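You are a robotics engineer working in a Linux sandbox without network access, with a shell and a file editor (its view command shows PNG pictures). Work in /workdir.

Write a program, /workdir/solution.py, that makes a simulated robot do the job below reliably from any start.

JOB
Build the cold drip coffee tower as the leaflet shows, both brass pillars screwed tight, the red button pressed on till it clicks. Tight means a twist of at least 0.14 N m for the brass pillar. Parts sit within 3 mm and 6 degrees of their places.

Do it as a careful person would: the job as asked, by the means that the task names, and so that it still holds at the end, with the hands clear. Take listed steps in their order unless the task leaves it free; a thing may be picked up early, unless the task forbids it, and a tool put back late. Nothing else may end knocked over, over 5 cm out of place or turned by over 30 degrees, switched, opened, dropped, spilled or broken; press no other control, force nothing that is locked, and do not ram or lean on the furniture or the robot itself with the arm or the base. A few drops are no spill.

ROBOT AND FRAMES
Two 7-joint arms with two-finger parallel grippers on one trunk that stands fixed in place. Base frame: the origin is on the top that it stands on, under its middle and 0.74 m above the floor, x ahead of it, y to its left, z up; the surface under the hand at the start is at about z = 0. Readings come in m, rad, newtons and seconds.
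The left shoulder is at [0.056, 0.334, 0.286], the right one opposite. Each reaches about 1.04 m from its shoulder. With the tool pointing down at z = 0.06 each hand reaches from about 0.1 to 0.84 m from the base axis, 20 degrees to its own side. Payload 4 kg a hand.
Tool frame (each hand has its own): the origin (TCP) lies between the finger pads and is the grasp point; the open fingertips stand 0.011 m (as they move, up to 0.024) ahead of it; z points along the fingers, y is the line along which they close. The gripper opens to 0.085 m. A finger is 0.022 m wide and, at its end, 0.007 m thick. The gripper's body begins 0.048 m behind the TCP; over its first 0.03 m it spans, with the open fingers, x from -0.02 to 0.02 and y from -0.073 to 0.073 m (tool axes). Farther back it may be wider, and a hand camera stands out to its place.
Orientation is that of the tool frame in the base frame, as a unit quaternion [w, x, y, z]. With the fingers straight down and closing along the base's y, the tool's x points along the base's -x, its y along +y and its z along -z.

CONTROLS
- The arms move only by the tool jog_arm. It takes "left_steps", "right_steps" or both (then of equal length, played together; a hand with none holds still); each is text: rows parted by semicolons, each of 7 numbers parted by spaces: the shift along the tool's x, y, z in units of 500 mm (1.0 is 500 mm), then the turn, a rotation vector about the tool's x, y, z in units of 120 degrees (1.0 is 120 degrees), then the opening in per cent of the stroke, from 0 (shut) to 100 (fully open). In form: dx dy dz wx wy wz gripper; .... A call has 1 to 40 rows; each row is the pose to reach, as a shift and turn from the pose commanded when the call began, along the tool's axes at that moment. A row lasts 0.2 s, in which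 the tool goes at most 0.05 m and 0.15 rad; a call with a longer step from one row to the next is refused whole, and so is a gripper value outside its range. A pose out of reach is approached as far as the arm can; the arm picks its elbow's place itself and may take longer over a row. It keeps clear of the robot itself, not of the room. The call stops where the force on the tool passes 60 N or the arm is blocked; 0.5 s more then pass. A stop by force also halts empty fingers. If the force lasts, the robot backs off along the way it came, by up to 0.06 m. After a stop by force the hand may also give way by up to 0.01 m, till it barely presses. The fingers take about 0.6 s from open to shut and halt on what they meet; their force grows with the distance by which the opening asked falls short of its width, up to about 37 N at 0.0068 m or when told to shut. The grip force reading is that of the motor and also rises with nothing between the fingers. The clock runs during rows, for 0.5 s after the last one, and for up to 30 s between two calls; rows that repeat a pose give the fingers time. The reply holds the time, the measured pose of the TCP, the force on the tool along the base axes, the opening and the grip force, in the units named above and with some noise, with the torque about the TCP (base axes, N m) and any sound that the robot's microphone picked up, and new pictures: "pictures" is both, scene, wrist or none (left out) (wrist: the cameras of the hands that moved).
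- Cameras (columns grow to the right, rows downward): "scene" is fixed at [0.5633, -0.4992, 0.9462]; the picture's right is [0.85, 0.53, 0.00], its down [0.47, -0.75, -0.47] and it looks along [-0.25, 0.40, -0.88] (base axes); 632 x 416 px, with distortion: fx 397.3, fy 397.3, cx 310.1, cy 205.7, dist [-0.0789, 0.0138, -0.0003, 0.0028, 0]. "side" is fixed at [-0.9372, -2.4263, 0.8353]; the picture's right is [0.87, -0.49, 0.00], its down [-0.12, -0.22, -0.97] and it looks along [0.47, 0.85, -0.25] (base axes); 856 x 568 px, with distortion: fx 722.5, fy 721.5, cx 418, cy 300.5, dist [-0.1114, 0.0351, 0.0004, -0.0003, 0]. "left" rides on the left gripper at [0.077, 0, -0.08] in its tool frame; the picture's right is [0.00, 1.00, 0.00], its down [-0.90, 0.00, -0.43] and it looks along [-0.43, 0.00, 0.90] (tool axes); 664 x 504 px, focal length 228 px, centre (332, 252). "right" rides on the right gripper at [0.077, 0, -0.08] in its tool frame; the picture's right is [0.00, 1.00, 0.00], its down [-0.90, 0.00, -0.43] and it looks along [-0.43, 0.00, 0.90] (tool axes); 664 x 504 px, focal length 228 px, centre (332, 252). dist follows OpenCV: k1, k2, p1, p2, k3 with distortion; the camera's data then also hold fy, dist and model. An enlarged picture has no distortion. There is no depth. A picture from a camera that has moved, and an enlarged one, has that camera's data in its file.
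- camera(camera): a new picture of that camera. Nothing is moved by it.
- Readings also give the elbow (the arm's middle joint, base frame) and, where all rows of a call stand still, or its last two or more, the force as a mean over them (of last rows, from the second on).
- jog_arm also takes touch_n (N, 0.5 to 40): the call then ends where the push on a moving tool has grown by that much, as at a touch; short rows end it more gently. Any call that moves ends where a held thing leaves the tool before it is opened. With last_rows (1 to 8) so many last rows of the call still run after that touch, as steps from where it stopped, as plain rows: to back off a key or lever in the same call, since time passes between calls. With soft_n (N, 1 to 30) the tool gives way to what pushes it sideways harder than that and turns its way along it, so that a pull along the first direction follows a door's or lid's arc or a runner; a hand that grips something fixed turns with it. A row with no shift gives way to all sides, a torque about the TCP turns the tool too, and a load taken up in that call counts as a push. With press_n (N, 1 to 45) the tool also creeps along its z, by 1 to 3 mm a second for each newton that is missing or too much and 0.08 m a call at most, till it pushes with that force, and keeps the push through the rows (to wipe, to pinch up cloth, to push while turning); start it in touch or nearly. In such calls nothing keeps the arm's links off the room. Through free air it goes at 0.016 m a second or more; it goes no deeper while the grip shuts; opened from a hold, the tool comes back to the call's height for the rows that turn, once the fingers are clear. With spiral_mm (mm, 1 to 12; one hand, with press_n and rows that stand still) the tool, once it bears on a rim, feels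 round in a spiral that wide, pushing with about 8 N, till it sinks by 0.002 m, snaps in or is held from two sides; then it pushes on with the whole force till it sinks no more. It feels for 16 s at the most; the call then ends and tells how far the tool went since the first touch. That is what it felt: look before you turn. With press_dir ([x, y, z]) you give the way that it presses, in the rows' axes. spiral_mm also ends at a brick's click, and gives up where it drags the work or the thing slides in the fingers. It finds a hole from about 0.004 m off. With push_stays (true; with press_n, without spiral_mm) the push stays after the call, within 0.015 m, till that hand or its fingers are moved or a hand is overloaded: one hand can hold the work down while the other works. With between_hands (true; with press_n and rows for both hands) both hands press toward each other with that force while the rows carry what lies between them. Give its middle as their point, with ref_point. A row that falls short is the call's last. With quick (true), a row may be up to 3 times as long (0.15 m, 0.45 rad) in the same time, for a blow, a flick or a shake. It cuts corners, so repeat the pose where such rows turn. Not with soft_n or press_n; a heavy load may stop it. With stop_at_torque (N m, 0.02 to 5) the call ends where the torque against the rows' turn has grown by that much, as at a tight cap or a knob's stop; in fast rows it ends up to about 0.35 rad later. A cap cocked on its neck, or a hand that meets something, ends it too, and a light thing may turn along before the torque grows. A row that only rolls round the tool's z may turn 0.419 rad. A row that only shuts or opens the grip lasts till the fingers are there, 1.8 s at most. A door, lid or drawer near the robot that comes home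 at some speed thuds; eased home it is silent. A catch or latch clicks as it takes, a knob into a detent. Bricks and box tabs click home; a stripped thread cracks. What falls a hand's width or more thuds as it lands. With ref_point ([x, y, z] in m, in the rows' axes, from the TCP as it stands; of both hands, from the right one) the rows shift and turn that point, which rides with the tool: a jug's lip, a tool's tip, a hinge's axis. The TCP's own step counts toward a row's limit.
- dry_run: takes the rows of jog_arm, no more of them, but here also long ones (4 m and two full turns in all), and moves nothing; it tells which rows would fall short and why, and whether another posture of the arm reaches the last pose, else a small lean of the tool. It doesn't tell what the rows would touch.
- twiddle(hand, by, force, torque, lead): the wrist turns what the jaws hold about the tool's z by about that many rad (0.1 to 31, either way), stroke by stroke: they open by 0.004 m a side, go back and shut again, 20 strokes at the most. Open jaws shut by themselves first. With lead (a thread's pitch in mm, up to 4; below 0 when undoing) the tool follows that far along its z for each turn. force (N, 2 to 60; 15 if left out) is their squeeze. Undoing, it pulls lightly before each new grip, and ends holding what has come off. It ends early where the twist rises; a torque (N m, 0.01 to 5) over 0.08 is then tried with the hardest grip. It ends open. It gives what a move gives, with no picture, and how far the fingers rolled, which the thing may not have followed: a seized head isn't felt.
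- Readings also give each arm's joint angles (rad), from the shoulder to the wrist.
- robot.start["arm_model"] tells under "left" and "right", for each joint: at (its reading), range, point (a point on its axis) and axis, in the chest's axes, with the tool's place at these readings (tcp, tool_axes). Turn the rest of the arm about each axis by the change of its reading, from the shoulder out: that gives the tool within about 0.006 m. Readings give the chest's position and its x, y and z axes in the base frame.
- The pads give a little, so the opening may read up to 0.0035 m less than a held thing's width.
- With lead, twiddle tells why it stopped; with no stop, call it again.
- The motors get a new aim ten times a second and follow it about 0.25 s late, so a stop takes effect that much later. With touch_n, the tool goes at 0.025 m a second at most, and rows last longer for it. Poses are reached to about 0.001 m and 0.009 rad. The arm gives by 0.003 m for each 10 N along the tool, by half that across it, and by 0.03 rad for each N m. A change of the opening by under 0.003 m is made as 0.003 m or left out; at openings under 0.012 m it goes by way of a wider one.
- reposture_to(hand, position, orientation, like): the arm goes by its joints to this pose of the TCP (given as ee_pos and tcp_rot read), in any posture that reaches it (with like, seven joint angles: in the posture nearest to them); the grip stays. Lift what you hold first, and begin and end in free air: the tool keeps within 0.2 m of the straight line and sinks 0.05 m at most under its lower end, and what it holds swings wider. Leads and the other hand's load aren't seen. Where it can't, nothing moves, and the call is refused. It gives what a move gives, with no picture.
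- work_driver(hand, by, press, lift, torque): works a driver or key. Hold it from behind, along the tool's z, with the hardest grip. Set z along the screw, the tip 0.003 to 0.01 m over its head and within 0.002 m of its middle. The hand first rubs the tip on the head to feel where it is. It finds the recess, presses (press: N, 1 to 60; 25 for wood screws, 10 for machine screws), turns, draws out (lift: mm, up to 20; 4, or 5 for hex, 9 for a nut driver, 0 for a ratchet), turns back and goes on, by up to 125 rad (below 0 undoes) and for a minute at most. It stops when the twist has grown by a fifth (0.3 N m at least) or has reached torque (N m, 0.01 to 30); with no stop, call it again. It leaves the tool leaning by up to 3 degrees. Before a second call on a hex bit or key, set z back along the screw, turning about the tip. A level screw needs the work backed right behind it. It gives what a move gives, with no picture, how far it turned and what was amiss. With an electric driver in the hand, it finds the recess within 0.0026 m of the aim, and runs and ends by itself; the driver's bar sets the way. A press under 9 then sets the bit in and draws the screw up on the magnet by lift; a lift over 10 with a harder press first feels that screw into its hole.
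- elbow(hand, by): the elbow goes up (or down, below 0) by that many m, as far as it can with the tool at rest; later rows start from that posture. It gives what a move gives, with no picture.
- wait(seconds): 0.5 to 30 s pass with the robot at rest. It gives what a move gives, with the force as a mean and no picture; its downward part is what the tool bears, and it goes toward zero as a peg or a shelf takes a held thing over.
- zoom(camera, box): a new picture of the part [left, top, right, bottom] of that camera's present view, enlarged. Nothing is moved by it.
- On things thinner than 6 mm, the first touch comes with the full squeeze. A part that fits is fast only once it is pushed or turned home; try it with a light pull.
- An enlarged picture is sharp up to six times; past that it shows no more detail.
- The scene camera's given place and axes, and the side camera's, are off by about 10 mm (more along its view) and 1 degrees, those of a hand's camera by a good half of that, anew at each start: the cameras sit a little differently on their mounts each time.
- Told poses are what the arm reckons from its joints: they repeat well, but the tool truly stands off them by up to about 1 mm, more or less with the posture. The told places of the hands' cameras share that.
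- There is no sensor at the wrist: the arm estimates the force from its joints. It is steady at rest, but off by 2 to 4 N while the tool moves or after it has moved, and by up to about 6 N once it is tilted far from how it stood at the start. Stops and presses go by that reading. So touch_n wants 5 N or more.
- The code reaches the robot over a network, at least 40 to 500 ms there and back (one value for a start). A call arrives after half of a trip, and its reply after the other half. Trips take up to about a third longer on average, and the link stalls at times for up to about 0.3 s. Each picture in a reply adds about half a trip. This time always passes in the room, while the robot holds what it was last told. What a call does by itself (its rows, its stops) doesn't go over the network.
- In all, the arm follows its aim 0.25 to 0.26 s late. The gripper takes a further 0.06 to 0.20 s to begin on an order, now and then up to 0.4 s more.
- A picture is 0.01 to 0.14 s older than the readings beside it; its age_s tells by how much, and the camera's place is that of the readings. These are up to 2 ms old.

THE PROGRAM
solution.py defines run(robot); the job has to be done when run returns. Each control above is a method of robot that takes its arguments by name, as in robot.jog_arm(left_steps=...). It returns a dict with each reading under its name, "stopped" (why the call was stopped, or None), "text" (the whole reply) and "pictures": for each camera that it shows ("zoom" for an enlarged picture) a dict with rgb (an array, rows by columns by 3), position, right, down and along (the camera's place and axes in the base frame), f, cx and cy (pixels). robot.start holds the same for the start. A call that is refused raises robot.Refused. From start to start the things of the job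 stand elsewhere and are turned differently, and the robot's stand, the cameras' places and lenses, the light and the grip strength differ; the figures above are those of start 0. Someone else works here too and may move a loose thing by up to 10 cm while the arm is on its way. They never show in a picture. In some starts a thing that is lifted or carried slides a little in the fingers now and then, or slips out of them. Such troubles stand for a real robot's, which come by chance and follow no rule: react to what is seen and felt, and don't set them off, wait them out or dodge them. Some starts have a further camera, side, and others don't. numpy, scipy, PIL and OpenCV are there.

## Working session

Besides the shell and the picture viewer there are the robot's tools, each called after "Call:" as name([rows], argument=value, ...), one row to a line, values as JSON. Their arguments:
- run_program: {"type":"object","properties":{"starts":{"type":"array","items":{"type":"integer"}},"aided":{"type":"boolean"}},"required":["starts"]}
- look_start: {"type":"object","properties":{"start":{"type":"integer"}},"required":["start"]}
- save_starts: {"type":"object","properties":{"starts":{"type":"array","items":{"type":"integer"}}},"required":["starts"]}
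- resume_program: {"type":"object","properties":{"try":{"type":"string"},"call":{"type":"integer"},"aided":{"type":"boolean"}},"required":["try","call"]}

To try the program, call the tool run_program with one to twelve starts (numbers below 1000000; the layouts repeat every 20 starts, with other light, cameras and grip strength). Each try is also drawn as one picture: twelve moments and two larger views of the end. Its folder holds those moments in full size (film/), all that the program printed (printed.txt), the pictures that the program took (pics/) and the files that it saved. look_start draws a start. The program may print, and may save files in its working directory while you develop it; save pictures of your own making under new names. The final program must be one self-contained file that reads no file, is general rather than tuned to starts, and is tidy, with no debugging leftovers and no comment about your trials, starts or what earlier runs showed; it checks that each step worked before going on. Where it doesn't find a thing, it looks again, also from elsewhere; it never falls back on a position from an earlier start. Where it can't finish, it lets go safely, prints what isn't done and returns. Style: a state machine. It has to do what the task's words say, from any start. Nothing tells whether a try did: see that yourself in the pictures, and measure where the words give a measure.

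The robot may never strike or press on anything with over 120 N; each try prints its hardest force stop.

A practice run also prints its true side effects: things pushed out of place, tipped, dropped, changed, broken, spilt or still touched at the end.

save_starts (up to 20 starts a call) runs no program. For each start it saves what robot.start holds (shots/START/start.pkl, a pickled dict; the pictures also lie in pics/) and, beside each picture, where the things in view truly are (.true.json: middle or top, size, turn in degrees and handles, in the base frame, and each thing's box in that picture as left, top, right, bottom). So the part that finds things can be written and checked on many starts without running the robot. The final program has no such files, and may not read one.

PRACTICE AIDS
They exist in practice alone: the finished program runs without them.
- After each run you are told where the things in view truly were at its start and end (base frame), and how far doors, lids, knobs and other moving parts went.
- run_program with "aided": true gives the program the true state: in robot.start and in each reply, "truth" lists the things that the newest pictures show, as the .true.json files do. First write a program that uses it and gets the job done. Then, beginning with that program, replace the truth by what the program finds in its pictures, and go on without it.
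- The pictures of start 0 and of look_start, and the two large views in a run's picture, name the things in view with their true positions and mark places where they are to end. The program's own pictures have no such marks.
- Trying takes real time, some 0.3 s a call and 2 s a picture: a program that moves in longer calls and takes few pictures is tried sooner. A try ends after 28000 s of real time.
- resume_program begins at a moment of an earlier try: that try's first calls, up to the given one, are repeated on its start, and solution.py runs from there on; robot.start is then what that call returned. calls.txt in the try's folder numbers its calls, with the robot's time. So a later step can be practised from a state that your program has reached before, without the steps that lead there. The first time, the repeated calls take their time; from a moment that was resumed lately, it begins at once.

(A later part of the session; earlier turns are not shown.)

```bash
cd /workdir; ls; wc -l src/*; ls dev; ls runs | tail -40
```

```text
dev
pics
runs
shots
solution.py
src
start0
   112 src/a_geometry.py
   100 src/b_chain.py
   219 src/c_shapes.py
    60 src/c_sparts.py
   204 src/d_vision.py
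   123 src/e_fit.py
   166 src/f_search.py
   161 src/g_arm.py
   133 src/h_room.py
    69 src/i_steps.py
    98 src/j_scene.py
   111 src/k_plans.py
   234 src/l_lookout.py
   350 src/m_job.py
  2140 total
ba.py
build.py
common.py
dims.py
dims2.py
ev.sh
ex_base.py
grid.py
grip.pkl
grip_ba.py
grip_ba2.py
he.pkl
kin0.py
lay.png
lay.py
lay2.py
leaf_a.png
leaf_b.png
leaf_c.png
leaflet.png
lg.sh
lib0.py
lib1.py
mock.py
mock_all.py
mounts.pkl
resume.py
scenes0.png
scenes1.png
show_head.py
side.py
stitch.py
sub.py
svchk.py
t.png
t2.png
t3.png
t_base.py
t_col.py
t_det.py
t_det2.py
t_det3.py
t_he.py
t_he2.py
t_hold.py
t_leaf.py
t_parts.py
t_parts2.py
tail_log.py
tail_survey.py
why.py
009_start0
009_start2
010_start23
010_start25
010_start27
012_start1
012_start35
013_start0
014_start0
015_start0
016_start0
017_start0
018_start0
019_start1
019_start10
019_start11
019_start16
019_start2
019_start3
019_start4
019_start5
019_start6
019_start7
019_start8
019_start9
020_start41
020_start43
020_start44
020_start46
020_start47
020_start48
020_start50
020_start51
021_start52
021_start53
021_start54
021_start55
021_start57
021_start58
021_start59
```

```bash
cd /workdir; cat src/a_geometry.py src/b_chain.py src/g_arm.py
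```

```text
import copy
import enum
import functools
import itertools
from typing import NamedTuple

import cv2
import numpy as np
from scipy.spatial import ConvexHull, cKDTree
from scipy.spatial.transform import Rotation

MM = 1e-3
EX, EY, UP = np.eye(3)
POINTING_DOWN = np.diag([-1.0, 1.0, -1.0])


# ------------------------------------------------------------------ geometry

def unit(v):
    v = np.asarray(v, float)
    return v / np.maximum(norm(v), 1e-12)[..., None]


def norm(v):
    return np.sqrt(np.einsum("...i,...i", v, v))


def turn(vector):
    """The rotation matrix (or matrices) of a rotation vector."""
    return Rotation.from_rotvec(vector).as_matrix()


def turn_vector(matrix):
    return Rotation.from_matrix(matrix).as_rotvec()


def wrap(angle, period=2 * np.pi):
    return (angle + period / 2) % period - period / 2


def angle_between(a, b):
    return float(np.arccos(np.clip(unit(a) @ unit(b), -1, 1)))


def shortest_turn(a, b):
    """The least rotation that takes direction a to direction b."""
    across = np.cross(a, b)
    if norm(across) < 1e-9:
        across = np.cross(a, EX if abs(unit(a)[0]) < 0.9 else EY)
    return turn(unit(across) * angle_between(a, b))


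def heading(angle):
    return np.array([np.cos(angle), np.sin(angle), 0.0])


def ground_grid(low, high, step):
    """Points at z = 0 between two corners, as rows by columns by 3."""
    x, y = (np.arange(a, b + step / 2, step) for a, b in zip(low, high))
    return np.stack(np.meshgrid(x, y, [0.0], indexing="ij"), axis=-1)[:, :, 0]


class Pose:
    """A rigid frame: origin p and axes R (as columns)."""

    def __init__(self, p=(0, 0, 0), R=None):
        self.p = np.array(p, float)
        self.R = np.eye(3) if R is None else np.array(R, float)

    def __mul__(self, other):
        return Pose(self.p + self.R @ other.p, self.R @ other.R)

    def inverse(self):
        return Pose(-self.R.T @ self.p, self.R.T)

    def apply(self, points):
        return np.asarray(points, float) @ self.R.T + self.p

    def local(self, points):
        return (np.asarray(points, float) - self.p) @ self.R

    def moved(self, shift):
        return Pose(self.p + shift, self.R)

    def lifted(self, height):
        return self.moved(UP * height)

    def turned(self, vector, about=None):
        about = self.p if about is None else about
        rotation = turn(vector)
        return Pose(about + rotation @ (self.p - about), rotation @ self.R)

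    @property
    def axis(self):
        return self.R[:, 2]

    @property
    def yaw(self):
        return float(np.arctan2(self.R[1, 0], self.R[0, 0]))

    @property
    def tilt(self):
        return angle_between(self.axis, UP)


def upright(p, yaw=0.0):
    return Pose(p, turn(UP * yaw))


def tool_axes(yaw, lean=0.0):
    """Fingers down, the camera looking toward yaw; lean tips the fingers that way too."""
    return turn(UP * yaw) @ turn(-EY * lean) @ POINTING_DOWN


# ---------------------------------------------------------------- kinematics

class Chain:
    """Forward and inverse kinematics of one arm, from the model that the robot gives."""

    def __init__(self, model, chest):
        self.points = chest.apply(model["point"])
        self.axes = unit(np.array(model["axis"]) @ chest.R.T)
        self.tool = chest * Pose(model["tcp"], Rotation.from_matrix(np.array(model["tool_axes"]).T).as_matrix())
        self.limits = np.array(model["range"])
        points, axes, p, R = self.forward(-np.array([model["at"]]))
        self.points, self.axes, self.tool = points[0], axes[0], Pose(p[0], R[0])
        self.signs = np.sign(self.axes.sum(axis=1))
        self.shoulder = np.append(self.points[0, :2], self.points[1, 2])
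        self.upper, self.fore = np.diff(self.points[[1, 3, 5], 2])
        self.hand = self.tool.p[2] - self.points[5, 2]

    def forward(self, q):
        """For postures q (n by 7): the joints' points and axes, the tool's place and axes."""
        n = len(q)
        turns = turn((q[:, :, None] * self.axes).reshape(-1, 3)).reshape(n, 7, 3, 3)
        R, t = np.tile(np.eye(3), (n, 1, 1)), np.zeros((n, 3))
        points, axes = np.empty((n, 7, 3)), np.empty((n, 7, 3))
        for j in range(7):
            points[:, j] = R @ self.points[j] + t
            axes[:, j] = R @ self.axes[j]
            R = R @ turns[:, j]
            t = points[:, j] - R @ self.points[j]
        return points, axes, R @ self.tool.p + t, R @ self.tool.R

    def step(self, q, p, R):
        """One least-motion step of postures q toward a pose, as the arm itself makes it."""
        points, axes, at, now = self.forward(q)
        twist = R @ now.transpose(0, 2, 1)
        error = np.hstack([p - at, (twist[:, [2, 0, 1], [1, 2, 0]] - twist[:, [1, 2, 0], [2, 0, 1]]) / 2])
        J = np.concatenate([np.cross(axes, at[:, None] - points), axes], axis=2)
        gain = np.linalg.solve(J.transpose(0, 2, 1) @ J + 1e-5 * np.eye(6), error[:, :, None])
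        return q + (J @ gain)[:, :, 0], norm(error)

    def follow(self, q, poses):
        """The postures that the arm takes along the poses, or None where it loses them."""
        q, postures = np.array([q], float), []
        for pose in poses:
            for _ in range(3):
                q, error = self.step(q, pose.p, pose.R)
                if error[0] < 0.004:
                    break
            else:
                return None
            postures.append(q[0])
        return np.array(postures)

    def rising(self, q):
        """The postures through which the elbow goes up as far as it can while the tool rests."""
        _, _, p, R = self.forward(q[None])
        postures = [q]
        for _ in range(60):
            points, axes = (rows[0] for rows in self.forward(q[None])[:2])
            idle = np.linalg.svd(np.hstack([np.cross(axes, p - points), axes]))[0][:, -1]
            rise = idle[:3] @ np.cross(axes[:3], points[3] - points[:3])[:, 2]
            q = self.step((q + 0.08 * np.sign(rise) * idle)[None], p, R)[0][0]
            if abs(rise) < 0.015 or self.margin(q) < min(0.2, self.margin(postures[-1])):
                break
            postures.append(q)
        return np.array(postures)

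    def postures(self, pose):
        """Postures that reach the pose, for a range of elbow places."""
        reach = pose.p - self.hand * pose.axis - self.shoulder
        span = norm(reach)
        if not abs(self.upper - self.fore) + 0.05 < span < self.upper + self.fore - 0.015:
            return np.zeros((0, 7))
        along = reach / span
        side = unit(np.cross(UP + 1e-3 * EX, along))
        swivel = np.radians(np.arange(-100, 101, 12.5))[:, None]
        out = np.cos(swivel) * np.cross(along, side) + np.sin(swivel) * side
        ahead = (self.upper ** 2 - self.fore ** 2 + span ** 2) / (2 * span)
        elbow = ahead * along + np.sqrt(self.upper ** 2 - ahead ** 2) * out
        upper, fore = unit(elbow), unit(reach - elbow)
        hinge = unit(np.cross(upper, fore))
        first = self._euler(np.stack([np.cross(hinge, upper), hinge, upper], axis=2))
        last = self._euler(np.stack([np.cross(hinge, fore), hinge, fore], axis=1) @ pose.R @ self.tool.R.T)
        bend = np.arccos(np.sum(upper * fore, axis=1))[:, None]
        q = np.hstack([first, bend, last])
        flipped = q * [1, -1, 1, 1, 1, 1, 1] + [np.pi, 0, np.pi, 0, 0, 0, 0]
        q = wrap(np.vstack([q, flipped]) * self.signs)
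        for _ in range(3):
            q, error = self.step(q, pose.p, pose.R)
        return q[(error < 0.003) & (self.margin(q) > 0.06)]

    def margin(self, q):
        return np.minimum(q - self.limits[:, 0], self.limits[:, 1] - q).min(axis=-1)

    @staticmethod
    def _euler(R):
        """The angles of a z, y, z joint triple."""
        return np.stack([np.arctan2(R[:, 1, 2], R[:, 0, 2]), np.arccos(np.clip(R[:, 2, 2], -1, 1)),
                         np.arctan2(R[:, 2, 1], -R[:, 2, 0])], axis=1)


# ---------------------------------------------------------------------- arms

ROW_SHIFT, ROW_TURN, ROWS_A_CALL = 0.045, 0.14, 40
PICTURE = np.array([664.0, 504.0])
LINK_RADIUS = 0.055
TOUCH = 7.0
FELL_SHORT = "it fell short"
TRUNK = np.array([(0, 0, 0.03), (0.04, 0, 0.085), (-0.07, 0, 0.085)] + [(-0.03 * i, 0, 0.1 + 0.1 * i) for i in range(6)])


class Trouble(Exception):
    """Something did not go as it was meant to."""


class Slip(Trouble):
    """The held thing has left the fingers."""


def link_balls(joints):
    """Middles of balls along the upper arm and the forearm, for the joints' points of one or more postures."""
    shares = np.linspace(0, 1, 8)[:, None]
    return np.concatenate([joints[..., a, None, :] * (1 - shares) + joints[..., b, None, :] * shares
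                           for a, b in ((1, 3), (3, 5))], axis=-2)


class Arm:
    """One arm with its hand and camera: what it reads, what it holds and how it is moved."""

    def __init__(self, robot, side):
        start = robot.start
        self.robot, self.side, self.outward = robot, side, EY if side == "left" else -EY
        self.chain = Chain(start["arm_model"][side], Pose(start["chest position"], np.transpose(start["chest axes"])))
        self.column = self.chain.shoulder * [1, 1, 0] + UP * np.linspace(0, self.chain.shoulder[2], 8)[:, None]
        self.other, self.load, self.mount, self.gain, self.heard = None, None, Pose(), 1.0, ""
        self.take_in(start)
        self.aim, self.asked = self.pose, FULL_OPENING

    def take_in(self, reply):
        reading = {key[len(self.side) + 1:]: value for key, value in reply.items() if key.startswith(self.side)}
        w, x, y, z = reading["tcp_rot"]
        self.pose = Pose(reading["ee_pos"], Rotation.from_quat([x, y, z, w]).as_matrix())
        self.posture, self.opening = np.array(reading["joint angles"]), reading["grip_width"]
        self.heard += reply.get("heard", "")

    @property
    def held(self):
        """The load, where it is in the room."""
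        return self.load.at(self.pose * self.load.pose)

    @property
    def holding(self):
        """Whether something keeps the fingers from closing as far as they were asked to."""
        return self.opening > self.asked + 0.8 * MM

    @property
    def joints(self):
        return self.chain.forward(self.posture[None])[0][0]

    def line(self, start, end, step=ROW_SHIFT, posture=None):
        """Poses along a straight move; from a given posture, the hand turns the way that its wrist has room."""
        swings = [shortest_turn(-UP, pose.axis) for pose in (start, end)]
        first, last = (Pose(R=swing.T @ pose.R @ POINTING_DOWN).yaw for swing, pose in zip(swings, (start, end)))
        swing, change, spin = turn_vector(swings[0]), np.subtract(*map(turn_vector, swings[::-1])), wrap(last - first)
        if posture is not None:
            a, b = (pose.p - self.chain.hand * pose.axis - self.chain.shoulder for pose in (start, end))
            sense = -self.outward[1]
            wrist = posture[6] + sense * (spin - np.arctan2(b[1], b[0]) + np.arctan2(a[1], a[0]))
            spin += sense * (wrap(wrist) - wrist)
        count = int(max(norm(end.p - start.p) / step, (norm(change) + abs(spin)) / ROW_TURN)) + 1
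        return [Pose(start.p + share * (end.p - start.p), turn(swing + share * change) @ tool_axes(first + share * spin))
                for share in np.arange(1, count + 1) / count]

    def jog(self, poses, opening=None, **options):
        """Goes through the poses, a row each. Returns why the robot stopped before their end, if it did."""
        self.asked = self.asked if opening is None else float(np.clip(opening, 0, FULL_OPENING))
        for i in range(0, len(poses), ROWS_A_CALL):
            start, part = self.aim, poses[i:i + ROWS_A_CALL]
            rows = [(*start.local(pose.p) / 0.5, *turn_vector(start.R.T @ pose.R) / np.radians(120),
                     100 * self.asked / FULL_OPENING) for pose in part]
            steps = ";".join(" ".join(f"{number:.6f}" for number in row) for row in rows)
            stop = self.command(self.robot.jog_arm, **{f"{self.side}_steps": steps}, **options)
            if stop and "row's line" in stop:
                self.aim = min(part, key=lambda pose: norm(pose.p - self.pose.p))
                along = unit(part[-1].p - start.p)
                self.aim = self.aim.moved(along * (along @ (self.pose.p - self.aim.p)))
            if stop or "press_n" in options:
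                return stop
            off, turned = self.pose.p - part[-1].p, turn_vector(self.pose.R @ part[-1].R.T)
            if norm(off) > 0.008 or norm(turned) > 0.06:
                return FELL_SHORT
            trust = min(0.3 + 2 * norm(part[-1].p - start.p), 0.7)
            self.aim = part[-1].turned(trust * turned).moved(trust * off)
        return None

    def command(self, control, **arguments):
        """Calls one of the robot's controls and goes on from where that leaves the hand."""
        reply = control(**arguments)
        self.take_in(reply)
        self.aim = self.pose
        if self.load and ("left the tool" in (reply["stopped"] or "") or not self.holding):
            raise Slip(f"the {self.load.kind} slipped out of the fingers")
        return reply["stopped"]

    def travel(self, poses, opening=None, **options):
        """Goes through the poses in free air."""
        stop = self.jog(poses, opening, **options)
        if stop == FELL_SHORT and norm(self.pose.p - poses[-1].p) < 0.025:
            stop = self.jog(self.line(self.aim, poses[-1], 0.015), **options)
        if stop:
            raise Trouble(f"the {self.side} arm stopped: {stop}")

    def go(self, goal, opening=None, step=ROW_SHIFT, **options):
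        self.travel(self.line(self.aim, goal, step), opening, **options)

    def settle(self, goal, step=0.02, **options):
        """Goes to a pose nearby, and again while the arm misses it by more than its usual play."""
        for _ in range(4):
            self.go(goal, step=step, **options)
            if norm((goal.p - self.pose.p)[:2]) < 0.8 * MM and norm(turn_vector(self.pose.R.T @ goal.R)) < 0.009:
                break

    def lower(self, height, step=0.002, touch=TOUCH):
        """Goes straight down until the TCP is at a height. Tells whether the hand met something before."""
        return bool(self.jog(self.line(self.aim, self.aim.lifted(height - self.aim.p[2]), step), touch_n=touch))

    def grip(self, opening):
        self.jog([self.aim], opening)

    def blocks(self):
        """Convex blocks that cover the arm, without its hand."""
        ball = 0.9 * LINK_RADIUS * unit(np.array(list(np.ndindex(3, 3, 3))) - 1.0)
        return [middle + ball for middle in (*self.column, *link_balls(self.joints))]

    def calibrate_camera(self):
        """Learns where the camera sits and how it renders colours. The hand has to be open."""
        pictures = [self.picture(), self.picture(PICTURE * [0.5, 0.75], 2)]
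        self.mount, _ = calibrate([View(picture, opening=self.opening) for picture in pictures])
        self.gain = white_balance(View(pictures[0], self.mount, self.opening))

    def picture(self, middle=PICTURE / 2, times=1):
        if times <= 1:
            return self.robot.camera(camera=self.side)["pictures"][self.side]
        half = PICTURE / 2 / times
        middle = np.clip(middle, half, PICTURE - half)
        box = [float(edge) for edge in (*(middle - half), *(middle + half))]
        return self.robot.zoom(camera=self.side, box=box)["pictures"]["zoom"]

    def look(self, point=None, radius=None, load=True):
        """A new view: the whole one, or an enlarged one of a ball round a point. With load, that counts as in the way."""
        if point is None:
            picture = self.picture()
        else:
            seen = (self.pose * HAND_CAMERA * self.mount).local(point)
            depth = max(seen[2], 0.03)
            picture = self.picture(PICTURE / 2 + 228 * seen[:2] / depth, min(6, 1.1 * depth ** 2 / norm(seen) / radius))
        other_hand = self.other.pose.apply(box_corners(*hand_boxes(self.other.opening)))
        trunk = TRUNK[:, None] + box_corners(np.zeros((1, 3)), np.full((1, 3), 0.045))
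        view = View(picture, self.mount, self.opening, self.gain, [*self.blocks(), *self.other.blocks(), *other_hand, *trunk])
        return view.masked(self.held) if load and self.load else view
```

```bash
cd /workdir; cat src/h_room.py src/i_steps.py
```

```text
# ------------------------------------------------------------------ planning

TRAVEL_HEIGHT = 0.13
TRAVEL_GAP = 0.015
SLIDE = 0.025
JOINT_MARGIN = 0.04
HUBS = (0.38, 0.2), (0.45, 0.0), (0.47, 0.33)


class Way(NamedTuple):
    """Rows that the arm can follow, with the pose and the posture in which they leave it."""
    rows: list
    pose: Pose
    posture: np.ndarray


class Room:
    """All that one arm has to keep clear of, and the ways between it."""

    def __init__(self, arm, things, walls, alone=False):
        self.arm, self.things, self.walls = arm, things, walls
        other = arm.other
        hand = other.pose.apply([(0, -0.035, -0.01), (0, 0.035, -0.01), (0, -0.04, -0.06), (0, 0.04, -0.06),
                                 (0.06, 0, -0.11), (0.03, 0, -0.16), (0, 0, -0.11), (0, 0, -0.21), (0, 0, -0.26)])
        self.balls = np.concatenate([TRUNK, other.column, *([] if alone else [link_balls(other.joints), hand])])
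        solid = [thing.pose.apply(thing.shape.points) for thing in things if thing.kind != "mat"]
        balls = np.concatenate([self.balls, arm.column])
        self.points = np.concatenate([balls, *solid])
        self.radii = LINK_RADIUS * (np.arange(len(self.points)) < len(balls))
        self.tree, self.ball_tree = cKDTree(np.concatenate([[(0, 0, -1)], *solid])), cKDTree(self.balls)
        self._departures = {}

    def gap(self, pose, opening, load=None, floor=-1.0):
        """How far the hand at a pose keeps from all above the floor, but for the table and the mats.

        A load counts too, with the room that it would take if it slid down in the fingers.
        """
        middles, halves = hand_boxes(opening)
        points = pose.local(self.points)
        near = np.all(np.abs(points - (0.025, 0, -0.14)) < (0.11, 0.12, 0.25) + self.radii[:, None], axis=1)
        near &= self.points[:, 2] + self.radii > floor
        beyond = np.abs(points[near].T[:, None] - middles.T[:, :, None]) - halves.T[:, :, None]
        gaps = (np.sqrt(np.sum(np.maximum(beyond, 0) ** 2, axis=0)) + np.minimum(beyond.max(axis=0), 0)).min(axis=0)
        gap = (gaps - self.radii[near]).min(initial=0.03)
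        for slide in (0, SLIDE) if load else ():
            points = (pose * load.pose).lifted(-slide).local(self.points) - load.shape.middle
            gap = min(gap, (np.maximum(load.shape.outside(points), np.abs(points[:, 2]) - load.shape.middle[2])
                            - self.radii).min())
        return min(gap, (self.walls - hand_corners(pose, opening)[:, :2]).min())

    def headroom(self, pose, opening):
        """How far the hand at a pose keeps above the table and the mats."""
        corners = hand_corners(pose, opening)
        return (corners[:, 2] - support_height(self.things, corners, "hand")).min()

    def links_free(self, postures):
        """Whether the arm's links keep clear of all, for each of the postures."""
        links = link_balls(self.arm.chain.forward(postures)[0])[:, 2:]
        gaps = [self.tree.query(links, distance_upper_bound=0.1)[0], (self.walls - links[..., :2]).min(axis=2),
                links[..., 2], self.ball_tree.query(links)[0] - LINK_RADIUS]
        return np.min(gaps, axis=(0, 2)) > LINK_RADIUS + 0.025

    def raise_elbow(self):
        """Brings the elbow, which drifts as the arm works, back up as far as there is room."""
        arm = self.arm
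        postures = arm.chain.rising(arm.posture)
        free = self.links_free(postures)
        heights = arm.chain.forward(postures)[0][np.cumsum(~free & (np.cumsum(free) > 0)) == 0, 3, 2]
        if heights[-1] > heights[0] + 0.012:
            arm.command(arm.robot.elbow, hand=arm.side, by=float(heights[-1] - heights[0]))

    def reaches(self, pose):
        postures = self.arm.chain.postures(pose)
        return len(postures) and self.links_free(postures).any()

    def extend(self, way, end, opening=None, least=0.0):
        """The way, led on straight to a pose; None unless the arm has room for that, and an opened hand a least gap."""
        if way is None or norm(end.p - way.pose.p) + norm(end.R - way.pose.R).sum() < 1e-6:
            return way
        chain, leg = self.arm.chain, self.arm.line(way.pose, end, 0.04, way.posture)
        postures = chain.follow(way.posture, leg)
        if postures is None or chain.margin(postures).min() < min(JOINT_MARGIN, chain.margin(way.posture) - 0.005):
            return None
        if not self.links_free(postures)[2 * (not way.rows):].all():
            return None
        if opening is not None and any(self.gap(pose, opening, self.arm.load) <= least for pose in leg):
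            return None
        return Way([*way.rows, *way.rows[-1:], *leg], end, postures[-1])

    def least_gap(self, pose, opening):
        """The gap to keep near a pose: the usual one, or what the pose itself leaves."""
        return min(TRAVEL_GAP, self.gap(pose, opening, self.arm.load) - MM)

    def travel_height(self, pose):
        """The height at which the hand, turned as at a pose, and its load pass over all loose things."""
        load = self.arm.load
        return TRAVEL_HEIGHT + max(0.025, pose.p[2] - load.at(pose * load.pose).bottom if load else 0)

    def departures(self, opening, detour):
        """The ways up from where the hand is, the lowest first; with a detour, they lead on to an open place."""
        if (opening, detour) not in self._departures:
            arm, start = self.arm, self.arm.aim
            least, low = self.least_gap(start, opening), self.travel_height(start)
            heights = dict.fromkeys(max(height, start.p[2]) for height in (*np.arange(low, 0.46, 0.05), low - 0.025))
            ways = [self.extend(Way([], start, arm.posture), start.lifted(height - start.p[2]), opening, least)
                    for height in heights]
            ways = list(filter(None, ways))
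            if detour:
                hubs = [Pose(x * EX + y * arm.outward + UP * z, start.R) for z in (low + 0.04, low + 0.16) for x, y in HUBS]
                ways = [next(filter(None, (self.extend(way, hub, opening, least) for way in ways)), None) for hub in hubs]
            self._departures[opening, detour] = list(filter(None, ways))
        return self._departures[opening, detour]

    def route(self, goals):
        """The first of the goals to which a way is free, by its number, and the rows that lead there; or None.

        A goal is a pose, the hand's opening on the way, and the poses to which the arm has to go on from there.
        """
        goals = [(i, *goal) for i, goal in enumerate(goals)]
        for first, detour in itertools.product(range(0, len(goals), 6), (False, True)):
            for i, goal, opening, onward in goals[first:first + 6]:
                least = self.least_gap(goal, opening)
                for way in self.departures(opening, detour):
                    if detour:
                        way = self.extend(way, Pose(way.pose.p, goal.R), opening, TRAVEL_GAP)
                    height = way and max(way.pose.p[2] * (not detour or way.pose.p[2] > 0.25), self.travel_height(goal))
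                    for pose in (goal.lifted(max(0, height - goal.p[2])), goal) if way else ():
                        way = self.extend(way, pose, opening, min(least, self.least_gap(self.arm.aim, opening)))
                    if functools.reduce(self.extend, onward, way):
                        return i, way.rows or [goal]
        return None


# ------------------------------------------------------------ leaflet's steps

class Grip(NamedTuple):
    """Where a part is taken, in mm: the heights between which the fingers hold it, and its width there.
    They are asked to close by the squeeze more."""
    tips: float
    top: float
    width: float
    squeeze: float = 8


GRIPS = {
    "coaster": Grip(3.5, 9, 58), "carafe": Grip(16, 36, 56), "collar": Grip(6, 14, 46, 5), "deck": Grip(-2, 8, 60),
    "pillar": Grip(30, 66, 18), "chamber": Grip(22, 52, 42), "filter": Grip(35, 43, 12), "spreader": Grip(6, 13, 46),
    "finial": Grip(3, 14, 18), "seat": Grip(28, 39, 19.6), "rod": Grip(40, 83, 5.2), "stand": Grip(40, 83, 5.2),
    "tank": Grip(18, 46, 58), "lid": Grip(12, 20, 19.6), "button": Grip(4, 14, 16),
}


class Mate(NamedTuple):
    """The spot that takes a part: on what an earlier step built, where on that (mm) and how far round it to look."""
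    step: str
    x: float
    z: float
    radius: float

    @property
    def focus(self):
        return np.array([self.x, 0, self.z]) * MM, self.radius * MM


class Step(NamedTuple):
    """A part and its mates. In mm: how far below them it ends, over how much of that way it is guided,
    and how far short of its place it stands after a light push. A gate is a mate that it passes on its way."""
    name: str
    kind: str
    mates: tuple
    depth: float
    guided: float
    short: float = 0
    gate: Mate = None


STUDS = Mate("base", -SPAN, 121, 24), Mate("base", SPAN, 121, 24)
PINS = Mate("first pillar", 0, 87, 24), Mate("second pillar", 0, 87, 24)
CHAMBER_RIM = Mate("chamber", 0, 52, 26)
ROD_TIP = Mate("rod", 0, 85, 14)
STEPS = (
    Step("coaster", "coaster", (Mate("base", 0, 20.3, 38),), 2.3, 2.3),
    Step("carafe", "carafe", (Mate("coaster", 0, 9, 32),), 2.8, 2.8),
    Step("collar", "collar", (Mate("carafe", 0, 56, 26),), 6.8, 6.8),
    Step("lower deck", "deck", STUDS, 21, 21),
    Step("first pillar", "pillar", STUDS[:1], 13, 13, 4.5),
    Step("second pillar", "pillar", STUDS[1:], 13, 13, 4.5),
    Step("chamber", "chamber", (Mate("lower deck", 0, 8, 45),), 14, 14),
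    Step("filter", "filter", (CHAMBER_RIM,), 48, 48),
    Step("spreader", "spreader", (CHAMBER_RIM,), 6, 6),
    Step("upper deck", "deck", PINS, 20.2, 20.2),
    Step("first finial", "finial", PINS[:1], 12.2, 12.2),
    Step("second finial", "finial", PINS[1:], 12.2, 12.2),
    Step("seat", "seat", (Mate("upper deck", 0, 8, 45),), 22.2, 22.2),
    Step("rod", "rod", (Mate("seat", 0, 40, 18),), 28.5, 28.5),
    Step("tank", "tank", (Mate("seat", 0, 40, 32),), 13.8, 13.8),
    Step("lid", "lid", (Mate("tank", 0, 46, 33),), 7, 7, gate=ROD_TIP),
    Step("button", "button", (ROD_TIP,), 9, 9, 4.5),
)
LID_BORE = 6 * MM
```

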